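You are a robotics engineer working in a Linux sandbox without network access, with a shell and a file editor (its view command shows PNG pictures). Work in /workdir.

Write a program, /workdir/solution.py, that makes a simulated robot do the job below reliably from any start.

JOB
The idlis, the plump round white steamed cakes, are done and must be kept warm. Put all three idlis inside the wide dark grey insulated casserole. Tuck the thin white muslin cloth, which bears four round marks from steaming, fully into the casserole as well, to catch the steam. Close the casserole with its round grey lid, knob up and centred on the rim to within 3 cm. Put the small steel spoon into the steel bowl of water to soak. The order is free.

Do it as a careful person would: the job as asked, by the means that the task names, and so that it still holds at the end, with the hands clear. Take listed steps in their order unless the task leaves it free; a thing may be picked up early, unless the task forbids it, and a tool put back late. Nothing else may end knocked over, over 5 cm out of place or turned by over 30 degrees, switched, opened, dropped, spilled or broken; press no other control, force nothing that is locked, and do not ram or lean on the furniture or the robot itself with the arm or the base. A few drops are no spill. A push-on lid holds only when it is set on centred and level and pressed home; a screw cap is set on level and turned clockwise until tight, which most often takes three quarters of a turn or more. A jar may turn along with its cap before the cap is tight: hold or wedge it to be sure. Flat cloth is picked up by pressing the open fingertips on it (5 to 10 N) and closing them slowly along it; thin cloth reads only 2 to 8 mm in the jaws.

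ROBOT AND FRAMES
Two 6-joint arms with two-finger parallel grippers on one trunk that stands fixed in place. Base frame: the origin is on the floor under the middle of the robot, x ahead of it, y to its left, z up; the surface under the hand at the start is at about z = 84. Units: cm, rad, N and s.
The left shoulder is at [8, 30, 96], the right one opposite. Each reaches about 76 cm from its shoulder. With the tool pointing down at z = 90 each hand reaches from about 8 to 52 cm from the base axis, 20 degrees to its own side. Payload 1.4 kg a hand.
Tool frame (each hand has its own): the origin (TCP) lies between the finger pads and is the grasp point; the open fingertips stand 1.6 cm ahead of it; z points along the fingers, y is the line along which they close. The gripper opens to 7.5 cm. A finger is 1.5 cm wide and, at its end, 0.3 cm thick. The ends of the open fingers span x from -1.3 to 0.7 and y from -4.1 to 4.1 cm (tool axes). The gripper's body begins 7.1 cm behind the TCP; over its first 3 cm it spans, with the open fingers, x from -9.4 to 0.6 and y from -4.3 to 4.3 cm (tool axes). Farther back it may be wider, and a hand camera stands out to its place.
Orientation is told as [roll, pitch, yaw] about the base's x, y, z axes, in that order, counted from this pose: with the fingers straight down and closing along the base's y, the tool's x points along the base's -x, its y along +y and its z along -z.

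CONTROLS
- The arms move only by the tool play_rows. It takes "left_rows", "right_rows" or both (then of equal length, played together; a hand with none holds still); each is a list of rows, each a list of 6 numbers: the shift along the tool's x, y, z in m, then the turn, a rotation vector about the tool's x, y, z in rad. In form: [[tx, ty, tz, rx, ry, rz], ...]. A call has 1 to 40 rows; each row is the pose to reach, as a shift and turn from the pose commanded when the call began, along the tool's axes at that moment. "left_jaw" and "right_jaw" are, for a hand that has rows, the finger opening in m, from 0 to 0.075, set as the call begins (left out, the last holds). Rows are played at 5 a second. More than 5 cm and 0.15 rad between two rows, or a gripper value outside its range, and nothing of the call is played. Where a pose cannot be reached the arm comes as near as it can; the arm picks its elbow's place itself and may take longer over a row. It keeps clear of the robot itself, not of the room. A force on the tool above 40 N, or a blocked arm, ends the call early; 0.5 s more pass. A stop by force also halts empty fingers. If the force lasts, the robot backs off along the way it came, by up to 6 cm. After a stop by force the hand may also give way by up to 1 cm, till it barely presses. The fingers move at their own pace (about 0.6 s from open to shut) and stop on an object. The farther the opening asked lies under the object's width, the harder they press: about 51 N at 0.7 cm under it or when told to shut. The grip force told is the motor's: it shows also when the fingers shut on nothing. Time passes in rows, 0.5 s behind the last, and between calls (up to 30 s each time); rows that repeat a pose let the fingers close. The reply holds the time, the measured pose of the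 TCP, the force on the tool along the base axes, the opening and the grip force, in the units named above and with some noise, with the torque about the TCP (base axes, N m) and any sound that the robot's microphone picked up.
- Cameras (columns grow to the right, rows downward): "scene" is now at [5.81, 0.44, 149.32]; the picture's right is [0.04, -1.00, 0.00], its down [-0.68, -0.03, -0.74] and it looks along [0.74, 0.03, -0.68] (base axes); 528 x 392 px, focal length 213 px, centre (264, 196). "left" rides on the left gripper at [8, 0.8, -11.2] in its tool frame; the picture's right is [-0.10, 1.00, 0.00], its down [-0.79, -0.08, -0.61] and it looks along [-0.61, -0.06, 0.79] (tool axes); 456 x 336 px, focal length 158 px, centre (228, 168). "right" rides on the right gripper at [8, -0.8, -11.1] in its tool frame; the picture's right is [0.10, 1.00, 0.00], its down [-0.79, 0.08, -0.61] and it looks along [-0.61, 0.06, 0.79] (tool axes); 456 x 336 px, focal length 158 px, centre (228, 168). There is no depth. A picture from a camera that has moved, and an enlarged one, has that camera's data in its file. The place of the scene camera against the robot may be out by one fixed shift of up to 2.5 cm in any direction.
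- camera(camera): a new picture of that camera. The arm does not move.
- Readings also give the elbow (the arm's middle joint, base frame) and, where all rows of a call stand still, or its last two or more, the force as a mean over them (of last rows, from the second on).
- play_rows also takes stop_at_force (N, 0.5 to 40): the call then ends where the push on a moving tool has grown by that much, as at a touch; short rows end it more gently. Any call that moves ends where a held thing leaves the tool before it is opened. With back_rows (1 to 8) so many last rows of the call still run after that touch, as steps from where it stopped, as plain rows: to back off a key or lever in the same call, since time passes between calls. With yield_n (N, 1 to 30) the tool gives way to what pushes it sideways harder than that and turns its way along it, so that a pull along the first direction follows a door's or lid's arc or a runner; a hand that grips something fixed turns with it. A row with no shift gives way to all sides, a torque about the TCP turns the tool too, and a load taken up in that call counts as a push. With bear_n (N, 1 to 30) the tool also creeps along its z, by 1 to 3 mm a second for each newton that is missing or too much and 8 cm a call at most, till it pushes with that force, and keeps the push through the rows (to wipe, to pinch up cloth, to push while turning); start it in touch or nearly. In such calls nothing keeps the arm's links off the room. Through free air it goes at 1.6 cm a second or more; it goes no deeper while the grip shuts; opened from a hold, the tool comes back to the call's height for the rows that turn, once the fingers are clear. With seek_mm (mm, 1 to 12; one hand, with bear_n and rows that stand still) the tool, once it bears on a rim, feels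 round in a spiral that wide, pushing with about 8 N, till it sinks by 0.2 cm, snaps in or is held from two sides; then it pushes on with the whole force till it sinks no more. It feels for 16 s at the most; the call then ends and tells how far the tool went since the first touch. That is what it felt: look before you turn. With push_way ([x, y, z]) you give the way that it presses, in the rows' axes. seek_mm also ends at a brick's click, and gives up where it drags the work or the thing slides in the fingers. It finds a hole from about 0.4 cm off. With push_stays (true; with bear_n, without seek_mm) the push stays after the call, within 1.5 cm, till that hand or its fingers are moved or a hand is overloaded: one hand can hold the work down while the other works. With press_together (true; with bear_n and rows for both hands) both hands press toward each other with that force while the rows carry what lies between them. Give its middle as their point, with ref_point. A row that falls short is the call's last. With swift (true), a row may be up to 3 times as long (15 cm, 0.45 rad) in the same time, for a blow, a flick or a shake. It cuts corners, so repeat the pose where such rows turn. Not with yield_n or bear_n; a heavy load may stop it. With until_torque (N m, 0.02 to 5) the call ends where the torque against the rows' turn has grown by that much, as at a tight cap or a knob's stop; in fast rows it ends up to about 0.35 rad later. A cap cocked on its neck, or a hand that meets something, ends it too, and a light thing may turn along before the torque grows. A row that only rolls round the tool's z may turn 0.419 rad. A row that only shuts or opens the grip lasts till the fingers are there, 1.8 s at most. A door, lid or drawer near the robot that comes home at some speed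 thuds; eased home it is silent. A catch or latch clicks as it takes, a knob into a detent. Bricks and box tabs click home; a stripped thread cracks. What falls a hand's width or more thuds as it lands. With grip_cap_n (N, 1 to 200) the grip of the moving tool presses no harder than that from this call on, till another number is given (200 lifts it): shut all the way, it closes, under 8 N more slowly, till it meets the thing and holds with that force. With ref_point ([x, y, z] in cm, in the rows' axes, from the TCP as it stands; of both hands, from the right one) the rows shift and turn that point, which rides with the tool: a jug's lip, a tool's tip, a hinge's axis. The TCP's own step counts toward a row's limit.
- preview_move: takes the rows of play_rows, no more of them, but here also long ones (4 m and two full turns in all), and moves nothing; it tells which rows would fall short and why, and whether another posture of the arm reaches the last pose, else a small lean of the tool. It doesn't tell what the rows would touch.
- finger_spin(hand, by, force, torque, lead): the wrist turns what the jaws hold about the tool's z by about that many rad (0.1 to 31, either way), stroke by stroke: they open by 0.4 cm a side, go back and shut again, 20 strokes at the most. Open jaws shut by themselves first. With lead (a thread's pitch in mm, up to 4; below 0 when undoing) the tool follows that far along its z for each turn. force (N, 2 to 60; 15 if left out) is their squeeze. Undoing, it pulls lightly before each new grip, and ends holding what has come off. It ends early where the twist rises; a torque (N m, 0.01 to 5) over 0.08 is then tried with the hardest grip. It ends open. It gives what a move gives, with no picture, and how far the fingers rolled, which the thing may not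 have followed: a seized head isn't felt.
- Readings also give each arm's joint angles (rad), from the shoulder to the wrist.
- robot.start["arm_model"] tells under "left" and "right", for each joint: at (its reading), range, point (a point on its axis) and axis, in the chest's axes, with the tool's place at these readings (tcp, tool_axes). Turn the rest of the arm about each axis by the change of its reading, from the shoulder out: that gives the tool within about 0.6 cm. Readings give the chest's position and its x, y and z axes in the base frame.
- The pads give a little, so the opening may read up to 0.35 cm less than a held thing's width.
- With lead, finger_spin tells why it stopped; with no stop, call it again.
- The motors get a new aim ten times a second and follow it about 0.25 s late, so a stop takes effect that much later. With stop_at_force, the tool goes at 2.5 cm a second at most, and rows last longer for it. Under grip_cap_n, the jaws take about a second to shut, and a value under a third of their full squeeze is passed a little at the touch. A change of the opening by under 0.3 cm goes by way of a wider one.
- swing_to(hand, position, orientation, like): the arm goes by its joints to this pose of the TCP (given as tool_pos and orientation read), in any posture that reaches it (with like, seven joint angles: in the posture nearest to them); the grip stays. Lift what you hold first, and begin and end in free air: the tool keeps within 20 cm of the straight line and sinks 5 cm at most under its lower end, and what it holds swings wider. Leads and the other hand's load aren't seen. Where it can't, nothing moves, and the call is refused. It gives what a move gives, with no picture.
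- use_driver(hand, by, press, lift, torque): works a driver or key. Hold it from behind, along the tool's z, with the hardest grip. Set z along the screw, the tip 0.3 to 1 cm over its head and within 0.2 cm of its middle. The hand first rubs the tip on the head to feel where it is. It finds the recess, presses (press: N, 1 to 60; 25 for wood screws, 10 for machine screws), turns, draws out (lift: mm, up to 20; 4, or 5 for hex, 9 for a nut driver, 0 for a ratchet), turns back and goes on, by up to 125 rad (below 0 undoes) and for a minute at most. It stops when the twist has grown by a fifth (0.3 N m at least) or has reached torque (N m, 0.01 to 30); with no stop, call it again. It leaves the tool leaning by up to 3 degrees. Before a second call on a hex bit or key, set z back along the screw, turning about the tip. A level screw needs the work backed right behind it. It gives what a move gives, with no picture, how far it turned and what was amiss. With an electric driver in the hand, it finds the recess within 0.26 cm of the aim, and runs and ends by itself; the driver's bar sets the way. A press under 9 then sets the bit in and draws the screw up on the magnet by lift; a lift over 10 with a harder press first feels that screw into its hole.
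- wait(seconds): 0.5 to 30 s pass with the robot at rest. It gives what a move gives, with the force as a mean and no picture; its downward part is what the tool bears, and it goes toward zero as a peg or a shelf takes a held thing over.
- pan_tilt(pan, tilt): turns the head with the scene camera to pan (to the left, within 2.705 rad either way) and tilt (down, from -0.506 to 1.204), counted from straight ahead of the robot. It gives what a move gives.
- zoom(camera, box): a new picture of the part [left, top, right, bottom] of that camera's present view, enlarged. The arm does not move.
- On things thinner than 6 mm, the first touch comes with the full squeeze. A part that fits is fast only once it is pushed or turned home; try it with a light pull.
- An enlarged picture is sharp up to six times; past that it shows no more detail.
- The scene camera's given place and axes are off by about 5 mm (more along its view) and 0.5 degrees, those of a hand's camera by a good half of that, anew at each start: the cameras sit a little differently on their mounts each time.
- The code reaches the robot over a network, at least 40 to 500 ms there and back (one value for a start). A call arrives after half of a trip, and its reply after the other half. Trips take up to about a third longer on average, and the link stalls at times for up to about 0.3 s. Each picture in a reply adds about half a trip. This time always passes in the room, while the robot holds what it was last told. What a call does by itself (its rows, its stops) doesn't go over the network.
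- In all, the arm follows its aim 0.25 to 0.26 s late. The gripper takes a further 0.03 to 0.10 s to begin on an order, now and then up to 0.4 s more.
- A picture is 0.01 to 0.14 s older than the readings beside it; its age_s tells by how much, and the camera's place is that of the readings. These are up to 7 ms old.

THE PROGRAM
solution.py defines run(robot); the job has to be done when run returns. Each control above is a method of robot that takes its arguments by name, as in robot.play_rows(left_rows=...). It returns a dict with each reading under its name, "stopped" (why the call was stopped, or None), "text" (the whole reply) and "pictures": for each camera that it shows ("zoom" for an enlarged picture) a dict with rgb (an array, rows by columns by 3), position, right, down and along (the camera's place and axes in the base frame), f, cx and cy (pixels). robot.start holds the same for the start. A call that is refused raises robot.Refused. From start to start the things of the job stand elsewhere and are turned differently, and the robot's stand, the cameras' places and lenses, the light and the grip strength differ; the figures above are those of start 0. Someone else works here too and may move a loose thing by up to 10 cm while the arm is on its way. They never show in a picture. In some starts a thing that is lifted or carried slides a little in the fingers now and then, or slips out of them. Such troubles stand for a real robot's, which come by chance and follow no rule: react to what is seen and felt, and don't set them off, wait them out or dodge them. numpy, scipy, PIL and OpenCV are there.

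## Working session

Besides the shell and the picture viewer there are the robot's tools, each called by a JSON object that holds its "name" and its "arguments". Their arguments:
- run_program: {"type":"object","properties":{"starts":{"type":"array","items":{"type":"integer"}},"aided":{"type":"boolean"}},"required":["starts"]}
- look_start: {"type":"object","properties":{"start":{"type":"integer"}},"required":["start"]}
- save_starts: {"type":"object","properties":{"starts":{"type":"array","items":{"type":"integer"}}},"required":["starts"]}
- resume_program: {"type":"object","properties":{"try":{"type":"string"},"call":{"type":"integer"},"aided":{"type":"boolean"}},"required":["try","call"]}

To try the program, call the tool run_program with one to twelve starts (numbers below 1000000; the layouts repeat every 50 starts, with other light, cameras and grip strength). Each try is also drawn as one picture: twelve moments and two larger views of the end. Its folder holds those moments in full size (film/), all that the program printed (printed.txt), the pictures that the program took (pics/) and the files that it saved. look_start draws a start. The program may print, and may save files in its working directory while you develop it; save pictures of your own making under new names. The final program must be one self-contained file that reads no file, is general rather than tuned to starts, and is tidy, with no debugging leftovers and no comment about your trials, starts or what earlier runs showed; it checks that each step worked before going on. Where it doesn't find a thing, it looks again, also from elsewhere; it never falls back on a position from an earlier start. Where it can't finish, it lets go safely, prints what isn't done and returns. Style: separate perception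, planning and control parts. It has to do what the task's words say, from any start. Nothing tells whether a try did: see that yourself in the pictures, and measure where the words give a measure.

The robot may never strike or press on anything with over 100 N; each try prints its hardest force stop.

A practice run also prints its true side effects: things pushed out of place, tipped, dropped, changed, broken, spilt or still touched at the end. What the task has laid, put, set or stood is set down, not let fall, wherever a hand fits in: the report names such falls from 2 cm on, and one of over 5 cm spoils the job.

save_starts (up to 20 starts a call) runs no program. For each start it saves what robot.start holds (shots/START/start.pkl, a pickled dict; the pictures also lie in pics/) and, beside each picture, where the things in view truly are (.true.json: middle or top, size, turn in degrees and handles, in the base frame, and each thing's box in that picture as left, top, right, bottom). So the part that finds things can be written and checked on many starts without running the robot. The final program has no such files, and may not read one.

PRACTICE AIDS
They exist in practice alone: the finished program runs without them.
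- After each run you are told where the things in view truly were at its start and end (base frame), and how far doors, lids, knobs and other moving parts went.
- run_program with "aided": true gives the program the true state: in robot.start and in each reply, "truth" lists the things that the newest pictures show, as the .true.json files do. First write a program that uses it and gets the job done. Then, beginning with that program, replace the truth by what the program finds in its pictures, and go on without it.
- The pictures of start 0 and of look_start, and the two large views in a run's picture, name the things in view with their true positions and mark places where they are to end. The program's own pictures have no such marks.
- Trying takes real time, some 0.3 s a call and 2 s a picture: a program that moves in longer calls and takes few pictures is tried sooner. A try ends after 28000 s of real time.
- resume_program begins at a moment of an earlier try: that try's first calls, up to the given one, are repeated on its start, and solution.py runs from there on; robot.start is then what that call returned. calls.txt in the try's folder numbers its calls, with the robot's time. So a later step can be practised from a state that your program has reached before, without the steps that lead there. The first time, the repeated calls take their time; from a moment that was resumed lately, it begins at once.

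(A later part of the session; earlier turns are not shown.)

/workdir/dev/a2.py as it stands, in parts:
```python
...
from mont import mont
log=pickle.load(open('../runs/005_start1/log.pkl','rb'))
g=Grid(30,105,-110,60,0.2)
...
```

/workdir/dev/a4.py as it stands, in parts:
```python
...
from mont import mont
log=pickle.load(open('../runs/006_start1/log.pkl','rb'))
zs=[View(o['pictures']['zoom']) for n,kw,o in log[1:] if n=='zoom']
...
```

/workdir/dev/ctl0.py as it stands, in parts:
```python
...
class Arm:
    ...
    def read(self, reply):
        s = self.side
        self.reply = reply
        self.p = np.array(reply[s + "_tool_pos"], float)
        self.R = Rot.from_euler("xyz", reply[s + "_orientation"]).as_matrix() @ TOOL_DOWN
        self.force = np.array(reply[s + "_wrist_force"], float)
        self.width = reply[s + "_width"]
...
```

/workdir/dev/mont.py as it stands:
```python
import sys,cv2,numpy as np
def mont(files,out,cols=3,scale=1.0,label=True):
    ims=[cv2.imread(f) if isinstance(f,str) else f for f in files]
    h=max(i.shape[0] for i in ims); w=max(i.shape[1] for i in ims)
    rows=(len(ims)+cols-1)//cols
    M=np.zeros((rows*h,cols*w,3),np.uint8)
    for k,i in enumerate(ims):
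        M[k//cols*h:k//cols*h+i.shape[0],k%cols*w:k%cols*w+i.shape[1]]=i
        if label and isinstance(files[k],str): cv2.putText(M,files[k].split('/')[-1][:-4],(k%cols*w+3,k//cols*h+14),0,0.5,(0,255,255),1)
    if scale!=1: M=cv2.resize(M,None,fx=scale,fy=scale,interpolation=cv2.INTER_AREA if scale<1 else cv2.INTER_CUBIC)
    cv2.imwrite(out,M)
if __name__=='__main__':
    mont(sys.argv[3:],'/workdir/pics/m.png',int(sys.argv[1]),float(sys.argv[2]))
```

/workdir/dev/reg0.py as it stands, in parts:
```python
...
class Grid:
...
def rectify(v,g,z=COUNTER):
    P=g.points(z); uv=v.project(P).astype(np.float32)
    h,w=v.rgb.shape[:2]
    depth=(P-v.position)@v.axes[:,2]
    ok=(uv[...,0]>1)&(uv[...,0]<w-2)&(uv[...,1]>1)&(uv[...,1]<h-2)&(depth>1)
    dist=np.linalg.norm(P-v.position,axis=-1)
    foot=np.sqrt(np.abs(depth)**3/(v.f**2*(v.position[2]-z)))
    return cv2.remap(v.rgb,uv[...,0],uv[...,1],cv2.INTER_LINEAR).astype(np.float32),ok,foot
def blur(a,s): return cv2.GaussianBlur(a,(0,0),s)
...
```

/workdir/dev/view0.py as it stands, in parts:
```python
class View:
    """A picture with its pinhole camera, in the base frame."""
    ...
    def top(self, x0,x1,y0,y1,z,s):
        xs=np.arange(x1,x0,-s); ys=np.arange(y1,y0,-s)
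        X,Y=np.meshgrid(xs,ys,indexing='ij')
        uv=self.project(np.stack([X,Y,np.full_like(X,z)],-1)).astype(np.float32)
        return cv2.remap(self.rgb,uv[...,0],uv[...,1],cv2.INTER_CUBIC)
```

{"name": "run_program", "arguments": {"starts": [0,2,3,4,5,11,17,18], "aided": true}}

```text
start 0: the program crashed; ended at 21 s after 17 calls; force stops 0; side effects: none; picture: runs/007_start0/film.png
truly, at the start (base frame, cm): idli middle [40.0, -0.2, 85.3]; casserole top [48.0, -22.0, 85.2], turned -90.0 degrees; idli middle [52.0, 0.1, 85.3]; idli middle [45.8, 11.1, 85.3]; casserole lid middle [48.0, -52.0, 86.9], turned -90.0 degrees; spoon middle [46.5, 25.1, 84.9], turned -30.0 degrees; water bowl top [69.2, 26.4, 84.4], turned -38.0 degrees; insulated casserole middle [48.0, -22.0, 89.5], turned -90.0 degrees; top drawer middle [56.2, 32.5, 71.5], slid to 0.0 (shut 0.0, open 46.5); water bowl middle [69.2, 26.4, 87.2], turned -38.0 degrees; second drawer middle [56.2, 32.5, 57.2], slid to 0.0 (shut 0.0, open 46.5); small idli plate middle [79.6, -12.1, 86.2], turned -90.0 degrees; left steelware cupboard door middle [36.8, -22.6, 44.8], turned to 0.0 degrees (shut 0.0, open 108.0)
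truly, at the end (base frame, cm): idli middle [40.0, -0.2, 85.3]; casserole top [48.0, -22.0, 85.2], turned -90.0 degrees; idli middle [52.0, 0.1, 85.3]; idli middle [45.8, 11.1, 85.3]; muslin cloth middle [47.9, -77.7, 84.3]; casserole lid middle [48.0, -52.0, 86.9], turned -90.0 degrees; casserole rim top [48.0, -22.0, 94.3], turned -90.0 degrees; spoon middle [46.5, 25.1, 84.9], turned -30.0 degrees; insulated casserole middle [48.0, -22.0, 89.5], turned -90.0 degrees
truly, parts that move: top drawer slides from 0 (shut) to 465 (open) mm: 0 at the start, 0 to 0 on the way, 0 at the end; second drawer slides from 0 (shut) to 465 (open) mm: 0 at the start, 0 to 0 on the way, 0 at the end; left steelware cupboard door turns from 0 (shut) to 108 (open) degrees: 0 at the start, 0 to 0 on the way, 0 at the end
Traceback (most recent call last):
  File "solution.py", line 164, in run
    try: go(robot)
         ~~^^^^^^^
  File "solution.py", line 201, in go
    R.move([reach(R, toward(R, T['insulated casserole'], 2, 104))]); robot.camera(camera='right')
                               ~^^^^^^^^^^^^^^^^^^^^^^^
KeyError: 'insulated casserole'

start 2: the program crashed; ended at 22 s after 17 calls; force stops 0; side effects: none; picture: runs/007_start2/film.png
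truly, at the start (base frame, cm): idli middle [45.0, -10.2, 85.3]; casserole top [52.4, -31.6, 85.2], turned 178.0 degrees; idli middle [57.0, -9.9, 85.3]; idli middle [50.8, 1.1, 85.3]; muslin cloth middle [52.9, -87.7, 84.3]; casserole lid middle [53.0, -62.0, 86.9], turned -90.0 degrees; casserole rim top [52.4, -31.6, 94.3], turned 178.0 degrees; spoon middle [51.8, 26.6, 84.9], turned -61.0 degrees; water bowl top [71.7, 6.9, 84.4], turned 178.0 degrees; insulated casserole middle [52.4, -31.6, 89.5], turned 178.0 degrees; top drawer middle [61.2, 22.5, 71.5], slid to 0.0 (shut 0.0, open 46.5); small idli plate middle [84.6, -22.1, 86.2], turned -90.0 degrees; second drawer middle [61.2, 22.5, 57.2], slid to 0.0 (shut 0.0, open 46.5); water bowl middle [71.7, 6.9, 87.2], turned 178.0 degrees; left steelware cupboard door middle [41.8, -32.6, 44.8], turned to 0.0 degrees (shut 0.0, open 108.0)
truly, at the end (base frame, cm): idli middle [45.0, -10.2, 85.3]; casserole top [52.4, -31.6, 85.2], turned 178.0 degrees; idli middle [57.0, -9.9, 85.3]; idli middle [50.8, 1.1, 85.3]; muslin cloth middle [52.9, -87.7, 84.3]; casserole lid middle [53.0, -62.0, 86.9], turned -90.0 degrees; casserole rim top [52.4, -31.6, 94.3], turned 178.0 degrees; spoon middle [51.8, 26.6, 84.9], turned -61.0 degrees; water bowl top [71.7, 6.9, 84.4], turned 178.0 degrees; insulated casserole middle [52.4, -31.6, 89.5], turned 178.0 degrees
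truly, parts that move: top drawer slides from 0 (shut) to 465 (open) mm: 0 at the start, 0 to 0 on the way, 0 at the end; second drawer slides from 0 (shut) to 465 (open) mm: 0 at the start, 0 to 0 on the way, 0 at the end; left steelware cupboard door turns from 0 (shut) to 108 (open) degrees: 0 at the start, 0 to 0 on the way, 0 at the end
Traceback (most recent call last):
  File "solution.py", line 164, in run
    try: go(robot)
         ~~^^^^^^^
  File "solution.py", line 201, in go
    R.move([reach(R, toward(R, T['insulated casserole'], 2, 104))]); robot.camera(camera='right')
                               ~^^^^^^^^^^^^^^^^^^^^^^^
KeyError: 'insulated casserole'

start 3: the program crashed; ended at 26 s after 17 calls; force stops 0; side effects: none; picture: runs/007_start3/film.png
truly, at the start (base frame, cm): idli middle [45.0, -5.2, 85.3]; casserole top [53.0, -27.0, 85.2], turned -90.0 degrees; idli middle [57.0, -4.9, 85.3]; idli middle [50.8, 6.1, 85.3]; muslin cloth middle [52.8, -82.5, 84.2]; casserole lid middle [64.8, -56.7, 86.9], turned -92.0 degrees; casserole rim top [53.0, -27.0, 94.3], turned -90.0 degrees; spoon middle [50.3, 30.1, 84.9], turned 123.0 degrees; water bowl top [71.6, 11.6, 84.4], turned -37.0 degrees; insulated casserole middle [53.0, -27.0, 89.5], turned -90.0 degrees; top drawer middle [61.2, 27.5, 71.5], slid to 0.0 (shut 0.0, open 46.5); water bowl middle [71.6, 11.6, 87.2], turned -37.0 degrees; small idli plate middle [84.6, -17.1, 86.2], turned -90.0 degrees; second drawer middle [61.2, 27.5, 57.2], slid to 0.0 (shut 0.0, open 46.5); left steelware cupboard door middle [41.8, -27.6, 44.8], turned to 0.0 degrees (shut 0.0, open 108.0)
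truly, at the end (base frame, cm): idli middle [45.0, -5.2, 85.3]; casserole top [53.0, -27.0, 85.2], turned -90.0 degrees; idli middle [57.0, -4.9, 85.3]; idli middle [50.8, 6.1, 85.3]; muslin cloth middle [52.8, -82.5, 84.2]; casserole lid middle [64.8, -56.7, 86.9], turned -92.0 degrees; casserole rim top [53.0, -27.0, 94.3], turned -90.0 degrees; spoon middle [50.3, 30.1, 84.9], turned 123.0 degrees; water bowl top [71.6, 11.6, 84.4], turned -37.0 degrees; insulated casserole middle [53.0, -27.0, 89.5], turned -90.0 degrees
truly, parts that move: top drawer slides from 0 (shut) to 465 (open) mm: 0 at the start, 0 to 0 on the way, 0 at the end; second drawer slides from 0 (shut) to 465 (open) mm: 0 at the start, 0 to 0 on the way, 0 at the end; left steelware cupboard door turns from 0 (shut) to 108 (open) degrees: 0 at the start, 0 to 0 on the way, 0 at the end
Traceback (most recent call last):
  File "solution.py", line 164, in run
    try: go(robot)
         ~~^^^^^^^
  File "solution.py", line 201, in go
    R.move([reach(R, toward(R, T['insulated casserole'], 2, 104))]); robot.camera(camera='right')
                               ~^^^^^^^^^^^^^^^^^^^^^^^
KeyError: 'insulated casserole'

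start 4: the program crashed; ended at 27 s after 17 calls; force stops 0; side effects: none; picture: runs/007_start4/film.png
truly, at the start (base frame, cm): idli middle [45.0, -10.2, 85.3]; casserole top [51.1, -29.4, 85.2], turned 84.0 degrees; idli middle [57.0, -9.9, 85.3]; idli middle [50.8, 1.1, 85.3]; muslin cloth middle [52.9, -87.7, 84.3]; casserole lid middle [53.0, -62.0, 86.9], turned -90.0 degrees; casserole rim top [51.1, -29.4, 94.3], turned 84.0 degrees; spoon middle [46.8, 28.4, 84.9], turned -53.0 degrees; water bowl top [72.4, 20.0, 84.4], turned -170.0 degrees; insulated casserole middle [51.1, -29.4, 89.5], turned 84.0 degrees; top drawer middle [61.2, 22.5, 71.5], slid to 0.0 (shut 0.0, open 46.5); water bowl middle [72.4, 20.0, 87.2], turned -170.0 degrees; small idli plate middle [84.6, -22.1, 86.2], turned -90.0 degrees; second drawer middle [61.2, 22.5, 57.2], slid to 0.0 (shut 0.0, open 46.5); left steelware cupboard door middle [41.8, -32.6, 44.8], turned to 0.0 degrees (shut 0.0, open 108.0)
truly, at the end (base frame, cm): idli middle [45.0, -10.2, 85.3]; casserole top [51.1, -29.4, 85.2], turned 84.0 degrees; idli middle [57.0, -9.9, 85.3]; idli middle [50.8, 1.1, 85.3]; muslin cloth middle [52.9, -87.7, 84.3]; casserole lid middle [53.0, -62.0, 86.9], turned -90.0 degrees; casserole rim top [51.1, -29.4, 94.3], turned 84.0 degrees; spoon middle [46.8, 28.4, 84.9], turned -53.0 degrees; insulated casserole middle [51.1, -29.4, 89.5], turned 84.0 degrees
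truly, parts that move: top drawer slides from 0 (shut) to 465 (open) mm: 0 at the start, 0 to 0 on the way, 0 at the end; second drawer slides from 0 (shut) to 465 (open) mm: 0 at the start, 0 to 0 on the way, 0 at the end; left steelware cupboard door turns from 0 (shut) to 108 (open) degrees: 0 at the start, 0 to 0 on the way, 0 at the end
Traceback (most recent call last):
  File "solution.py", line 164, in run
    try: go(robot)
         ~~^^^^^^^
  File "solution.py", line 201, in go
    R.move([reach(R, toward(R, T['insulated casserole'], 2, 104))]); robot.camera(camera='right')
                               ~^^^^^^^^^^^^^^^^^^^^^^^
KeyError: 'insulated casserole'

start 5: the program crashed; ended at 27 s after 17 calls; force stops 0; side effects: none; picture: runs/007_start5/film.png
truly, at the start (base frame, cm): idli middle [40.0, -0.2, 85.3]; casserole top [46.3, -18.5, 85.2], turned 89.0 degrees; idli middle [52.0, 0.1, 85.3]; idli middle [45.8, 11.1, 85.3]; casserole lid middle [48.0, -52.0, 86.9], turned -90.0 degrees; casserole rim top [46.3, -18.5, 94.3], turned 89.0 degrees; spoon middle [40.8, 30.5, 84.9], turned -118.0 degrees; water bowl top [62.0, 25.3, 84.4], turned -35.0 degrees; insulated casserole middle [46.3, -18.5, 89.5], turned 89.0 degrees; water bowl middle [62.0, 25.3, 87.2], turned -35.0 degrees; top drawer middle [56.2, 32.5, 71.5], slid to 0.0 (shut 0.0, open 46.5); second drawer middle [56.2, 32.5, 57.2], slid to 0.0 (shut 0.0, open 46.5); small idli plate middle [79.6, -12.1, 86.2], turned -90.0 degrees; left steelware cupboard door middle [36.8, -22.6, 44.8], turned to 0.0 degrees (shut 0.0, open 108.0)
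truly, at the end (base frame, cm): idli middle [40.0, -0.2, 85.3]; casserole top [46.3, -18.5, 85.2], turned 89.0 degrees; idli middle [52.0, 0.1, 85.3]; idli middle [45.8, 11.1, 85.3]; muslin cloth middle [47.9, -77.7, 84.3]; casserole lid middle [48.0, -52.0, 86.9], turned -90.0 degrees; casserole rim top [46.3, -18.5, 94.3], turned 89.0 degrees; spoon middle [40.8, 30.5, 84.9], turned -118.0 degrees; water bowl top [62.0, 25.3, 84.4], turned -35.0 degrees; insulated casserole middle [46.3, -18.5, 89.5], turned 89.0 degrees
truly, parts that move: top drawer slides from 0 (shut) to 465 (open) mm: 0 at the start, 0 to 0 on the way, 0 at the end; second drawer slides from 0 (shut) to 465 (open) mm: 0 at the start, 0 to 0 on the way, 0 at the end; left steelware cupboard door turns from 0 (shut) to 108 (open) degrees: 0 at the start, 0 to 0 on the way, 0 at the end
Traceback (most recent call last):
  File "solution.py", line 164, in run
    try: go(robot)
         ~~^^^^^^^
  File "solution.py", line 201, in go
    R.move([reach(R, toward(R, T['insulated casserole'], 2, 104))]); robot.camera(camera='right')
                               ~^^^^^^^^^^^^^^^^^^^^^^^
KeyError: 'insulated casserole'

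start 11: the program crashed; ended at 23 s after 17 calls; force stops 0; side effects: none; picture: runs/007_start11/film.png
truly, at the start (base frame, cm): idli middle [45.0, -5.2, 85.3]; casserole top [52.1, -25.0, 85.2], turned -8.0 degrees; idli middle [57.0, -4.9, 85.3]; idli middle [50.8, 6.1, 85.3]; muslin cloth middle [52.8, -82.6, 84.2]; casserole lid middle [55.3, -57.5, 86.9], turned -88.0 degrees; casserole rim top [52.1, -25.0, 94.3], turned -8.0 degrees; spoon middle [47.0, 32.6, 84.9], turned -64.0 degrees; water bowl top [67.7, 10.6, 84.4], turned -66.0 degrees; insulated casserole middle [52.1, -25.0, 89.5], turned -8.0 degrees; top drawer middle [61.2, 27.5, 71.5], slid to 0.0 (shut 0.0, open 46.5); water bowl middle [67.7, 10.6, 87.2], turned -66.0 degrees; second drawer middle [61.2, 27.5, 57.2], slid to 0.0 (shut 0.0, open 46.5)
truly, at the end (base frame, cm): idli middle [45.0, -5.2, 85.3]; casserole top [52.1, -25.0, 85.2], turned -8.0 degrees; idli middle [57.0, -4.9, 85.3]; idli middle [50.8, 6.1, 85.3]; muslin cloth middle [52.8, -82.6, 84.2]; casserole lid middle [55.3, -57.5, 86.9], turned -88.0 degrees; casserole rim top [52.1, -25.0, 94.3], turned -8.0 degrees; spoon middle [47.0, 32.6, 84.9], turned -64.0 degrees; water bowl top [67.7, 10.6, 84.4], turned -66.0 degrees; insulated casserole middle [52.1, -25.0, 89.5], turned -8.0 degrees
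truly, parts that move: top drawer slides from 0 (shut) to 465 (open) mm: 0 at the start, 0 to 0 on the way, 0 at the end; second drawer slides from 0 (shut) to 465 (open) mm: 0 at the start, 0 to 0 on the way, 0 at the end
Traceback (most recent call last):
  File "solution.py", line 164, in run
    try: go(robot)
         ~~^^^^^^^
  File "solution.py", line 201, in go
    R.move([reach(R, toward(R, T['insulated casserole'], 2, 104))]); robot.camera(camera='right')
                               ~^^^^^^^^^^^^^^^^^^^^^^^
KeyError: 'insulated casserole'

start 17: the program crashed; ended at 21 s after 17 calls; force stops 0; side effects: none; picture: runs/007_start17/film.png
truly, at the start (base frame, cm): idli middle [40.0, -0.2, 85.3]; casserole top [44.1, -18.7, 85.2], turned 2.0 degrees; idli middle [52.0, 0.1, 85.3]; idli middle [45.8, 11.1, 85.3]; muslin cloth middle [47.9, -77.7, 84.3]; casserole lid middle [48.0, -52.0, 86.9], turned -90.0 degrees; casserole rim top [44.1, -18.7, 94.3], turned 2.0 degrees; spoon middle [47.1, 35.9, 84.9], turned -143.0 degrees; water bowl top [69.6, 15.8, 84.4], turned 54.0 degrees; insulated casserole middle [44.1, -18.7, 89.5], turned 2.0 degrees; top drawer middle [56.2, 32.5, 71.5], slid to 0.0 (shut 0.0, open 46.5); water bowl middle [69.6, 15.8, 87.2], turned 54.0 degrees; second drawer middle [56.2, 32.5, 57.2], slid to 0.0 (shut 0.0, open 46.5); small idli plate middle [79.6, -12.1, 86.2], turned -90.0 degrees; left steelware cupboard door middle [36.8, -22.6, 44.8], turned to 0.0 degrees (shut 0.0, open 108.0)
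truly, at the end (base frame, cm): idli middle [40.0, -0.2, 85.3]; casserole top [44.1, -18.7, 85.2], turned 2.0 degrees; idli middle [52.0, 0.1, 85.3]; idli middle [45.8, 11.1, 85.3]; muslin cloth middle [47.9, -77.7, 84.3]; casserole lid middle [48.0, -52.0, 86.9], turned -90.0 degrees; casserole rim top [44.1, -18.7, 94.3], turned 2.0 degrees; spoon middle [47.1, 35.9, 84.9], turned -143.0 degrees; water bowl top [69.6, 15.8, 84.4], turned 54.0 degrees; insulated casserole middle [44.1, -18.7, 89.5], turned 2.0 degrees
truly, parts that move: top drawer slides from 0 (shut) to 465 (open) mm: 0 at the start, 0 to 0 on the way, 0 at the end; second drawer slides from 0 (shut) to 465 (open) mm: 0 at the start, 0 to 0 on the way, 0 at the end; left steelware cupboard door turns from 0 (shut) to 108 (open) degrees: 0 at the start, 0 to 0 on the way, 0 at the end
Traceback (most recent call last):
  File "solution.py", line 164, in run
    try: go(robot)
         ~~^^^^^^^
  File "solution.py", line 201, in go
    R.move([reach(R, toward(R, T['insulated casserole'], 2, 104))]); robot.camera(camera='right')
                               ~^^^^^^^^^^^^^^^^^^^^^^^
KeyError: 'insulated casserole'

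start 18: the program crashed; ended at 24 s after 17 calls; force stops 0; side effects: none; picture: runs/007_start18/film.png
truly, at the start (base frame, cm): idli middle [45.0, -5.2, 85.3]; casserole top [53.0, -27.0, 85.2], turned -90.0 degrees; idli middle [57.0, -4.9, 85.3]; idli middle [50.8, 6.1, 85.3]; muslin cloth middle [52.9, -82.6, 84.2]; casserole lid middle [50.7, -57.8, 86.9], turned -3.0 degrees; casserole rim top [53.0, -27.0, 94.3], turned -90.0 degrees; spoon middle [44.0, 14.9, 84.9], turned 94.0 degrees; water bowl top [80.7, 13.5, 84.4], turned -106.0 degrees; insulated casserole middle [53.0, -27.0, 89.5], turned -90.0 degrees; top drawer middle [61.2, 27.5, 71.5], slid to 0.0 (shut 0.0, open 46.5); small idli plate middle [84.6, -17.1, 86.2], turned -90.0 degrees; second drawer middle [61.2, 27.5, 57.2], slid to 0.0 (shut 0.0, open 46.5); left steelware cupboard door middle [41.8, -27.6, 44.8], turned to 0.0 degrees (shut 0.0, open 108.0); water bowl middle [80.7, 13.5, 87.2], turned -106.0 degrees
truly, at the end (base frame, cm): idli middle [45.0, -5.2, 85.3]; casserole top [53.0, -27.0, 85.2], turned -90.0 degrees; idli middle [57.0, -4.9, 85.3]; idli middle [50.8, 6.1, 85.3]; muslin cloth middle [52.9, -82.6, 84.2]; casserole lid middle [50.7, -57.8, 86.9], turned -3.0 degrees; casserole rim top [53.0, -27.0, 94.3], turned -90.0 degrees; spoon middle [44.0, 14.9, 84.9], turned 94.0 degrees; water bowl top [80.7, 13.5, 84.4], turned -106.0 degrees; insulated casserole middle [53.0, -27.0, 89.5], turned -90.0 degrees
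truly, parts that move: top drawer slides from 0 (shut) to 465 (open) mm: 0 at the start, 0 to 0 on the way, 0 at the end; second drawer slides from 0 (shut) to 465 (open) mm: 0 at the start, 0 to 0 on the way, 0 at the end; left steelware cupboard door turns from 0 (shut) to 108 (open) degrees: 0 at the start, 0 to 0 on the way, 0 at the end
Traceback (most recent call last):
  File "solution.py", line 164, in run
    try: go(robot)
         ~~^^^^^^^
  File "solution.py", line 201, in go
    R.move([reach(R, toward(R, T['insulated casserole'], 2, 104))]); robot.camera(camera='right')
                               ~^^^^^^^^^^^^^^^^^^^^^^^
KeyError: 'insulated casserole'
```

```bash
cd /workdir/dev; python3 - <<'E'
import pickle
log=pickle.load(open('../runs/007_start2/log.pkl','rb'))
for n,kw,o in log:
    if o.get('pictures'): print(n,kw.get('camera'),[t['name'][-9:] for t in o['truth'] if 'centre' in t])
E
python3 mont.py 4 0.75 ../runs/007_start{4,11}/pics/*zoom.png ../runs/007_start{0,17,18}/pics/00[1-6]_zoom.png
```

```text
start None ['idli', 'idli', 'idli', 'lin cloth', 'erole lid', 'spoon', 'casserole', 'op drawer', 'dli plate', 'nd drawer', 'ater bowl', 'oard door']
zoom right ['idli', 'idli', 'idli', 'lin cloth', 'erole lid', 'spoon']
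zoom left ['idli', 'idli', 'idli', 'lin cloth', 'erole lid', 'spoon']
camera scene ['idli', 'idli', 'idli', 'lin cloth', 'erole lid', 'spoon']
zoom scene ['idli', 'idli', 'idli', 'lin cloth', 'erole lid', 'spoon']
zoom scene ['idli', 'idli', 'idli', 'lin cloth', 'erole lid', 'spoon']
camera scene ['idli', 'idli', 'idli', 'lin cloth', 'erole lid', 'spoon']
zoom scene ['idli', 'idli', 'idli', 'lin cloth', 'erole lid', 'spoon']
camera right ['idli', 'idli', 'idli', 'lin cloth', 'erole lid', 'spoon']
camera right ['idli', 'idli', 'idli', 'lin cloth', 'erole lid', 'spoon', 'casserole']
```

View /workdir/pics/m.png

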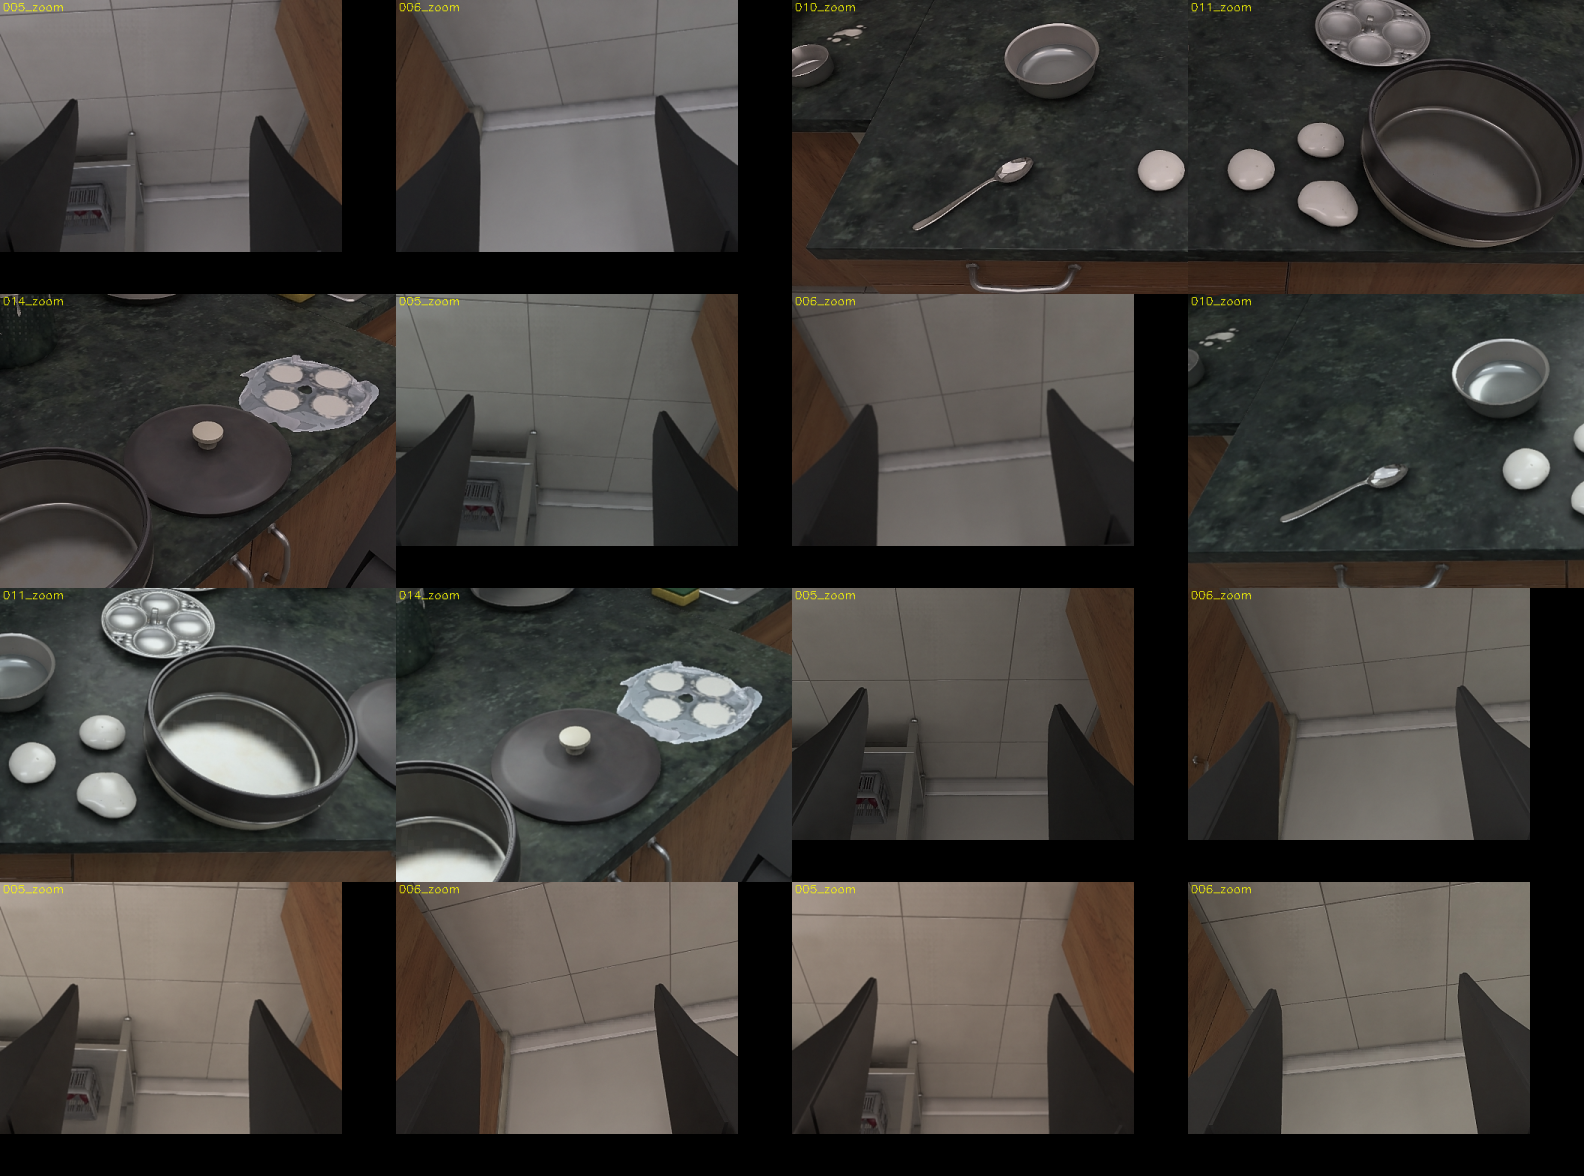

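```bash
cd /workdir/dev; cat > a5.py <<'E'
for f in ('kin','view0','reg0'): exec(open(f+'.py').read())
import pickle,time,json
from mont import mont
g=Grid(30,100,-105,55,0.25)
ims=[]
for s in (4,11,5,17):
    log=pickle.load(open(f'../runs/007_start{s}/log.pkl','rb'))
    zs=[View(o['pictures']['zoom']) for n,kw,o in log[1:] if n=='zoom' and kw['camera']=='scene']
    acc=np.zeros(g.shape+(3,),np.float32); best=np.full(g.shape,9.0)
    for v in zs:
        rgb,ok,foot=rectify(v,g); u=ok&(foot<best); acc[u]=rgb[u]; best[u]=foot[u]
    ok=best<9
    b=blur(acc,2)
    l=np.log(b+6); green=l[...,1]-l[...,0]*0.6-l[...,2]*0.4
    med=np.median(green[ok]); print(s,med,np.median(acc[ok],0),np.percentile(acc[ok],99,0))
    ims+= [acc[::-1,::-1,::-1].astype(np.uint8), cv2.applyColorMap(((green-med)*800+160).clip(0,255).astype(np.uint8)[::-1,::-1],cv2.COLORMAP_JET)]
mont(ims,'../pics/m.png',2,1)
E
python3 a5.py
```

```text
4 0.02110362 [44. 44. 41.] [182. 171. 167.]
11 0.0707947 [53. 56. 52.] [223. 228. 224.]
5 0.029908657 [73. 74. 66.] [251. 250. 249.]
17 0.069292426 [62. 65. 57.] [239. 233. 216.]
```

View /workdir/pics/m.png

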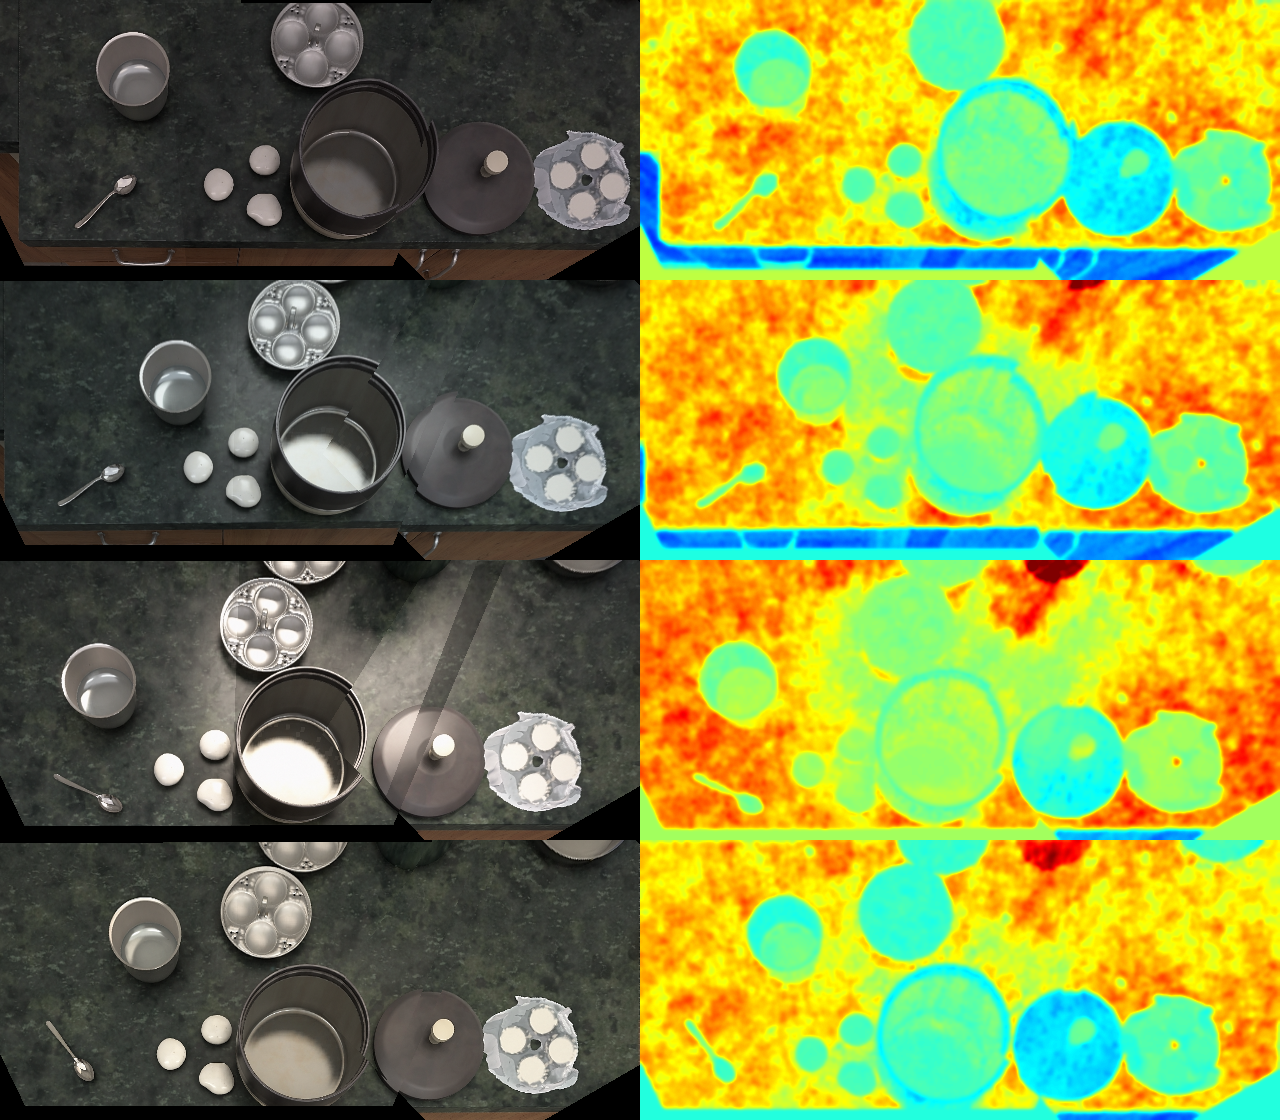

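```bash
cd /workdir/dev; cat > a6.py <<'E'
for f in ('kin','view0','reg0'): exec(open(f+'.py').read())
import pickle,time,json
from mont import mont
def gridded(v,c,h,z,n=400,gain=1,st=2):
    s=2*h/n; x0,x1,y0,y1=c[0]-h,c[0]+h,c[1]-h,c[1]+h
    im=(v.top(x0,x1,y0,y1,z,s)[...,::-1]*float(gain)).clip(0,255).astype(np.uint8).copy()
    for k in range(-int(h//st)*st,int(h)+1,st):
        i=min(int((h-k)/s),n-1); im[i,::6]=(0,255,255); cv2.putText(im,str(k),(0,i),0,.35,(0,255,255))
        im[::6,i]=(0,255,255); cv2.putText(im,str(k),(i,10),0,.35,(0,255,255))
    return im
log=pickle.load(open('../runs/006_start1/log.pkl','rb'))
zs=[View(o['pictures']['zoom']) for n,kw,o in log[1:] if n=='zoom']
log5=pickle.load(open('../runs/005_start1/log.pkl','rb'))
hs=[View(p) for n,kw,o in log5[1:] for c,p in o.get('pictures',{}).items() if c in('left','right')]
mont([gridded(zs[1],(54.2,-26.3),16,95,gain=1.5),gridded(zs[0],(73.7,17.5),10,90.5),gridded(zs[4],(53.8,-55.6),4,89.9,st=1),gridded(zs[0],(47.5,28.2),11,85),
      gridded(zs[4],(53.8,-55.6),16,84.8),gridded(zs[4],(53.8,-81.5),16,84.2),gridded(hs[2],(53.,-27),16,95,gain=1.5),gridded(hs[4],(46.,27),11,85)],'../pics/m.png',4)
E
python3 a6.py
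```

```text
(no output)
```

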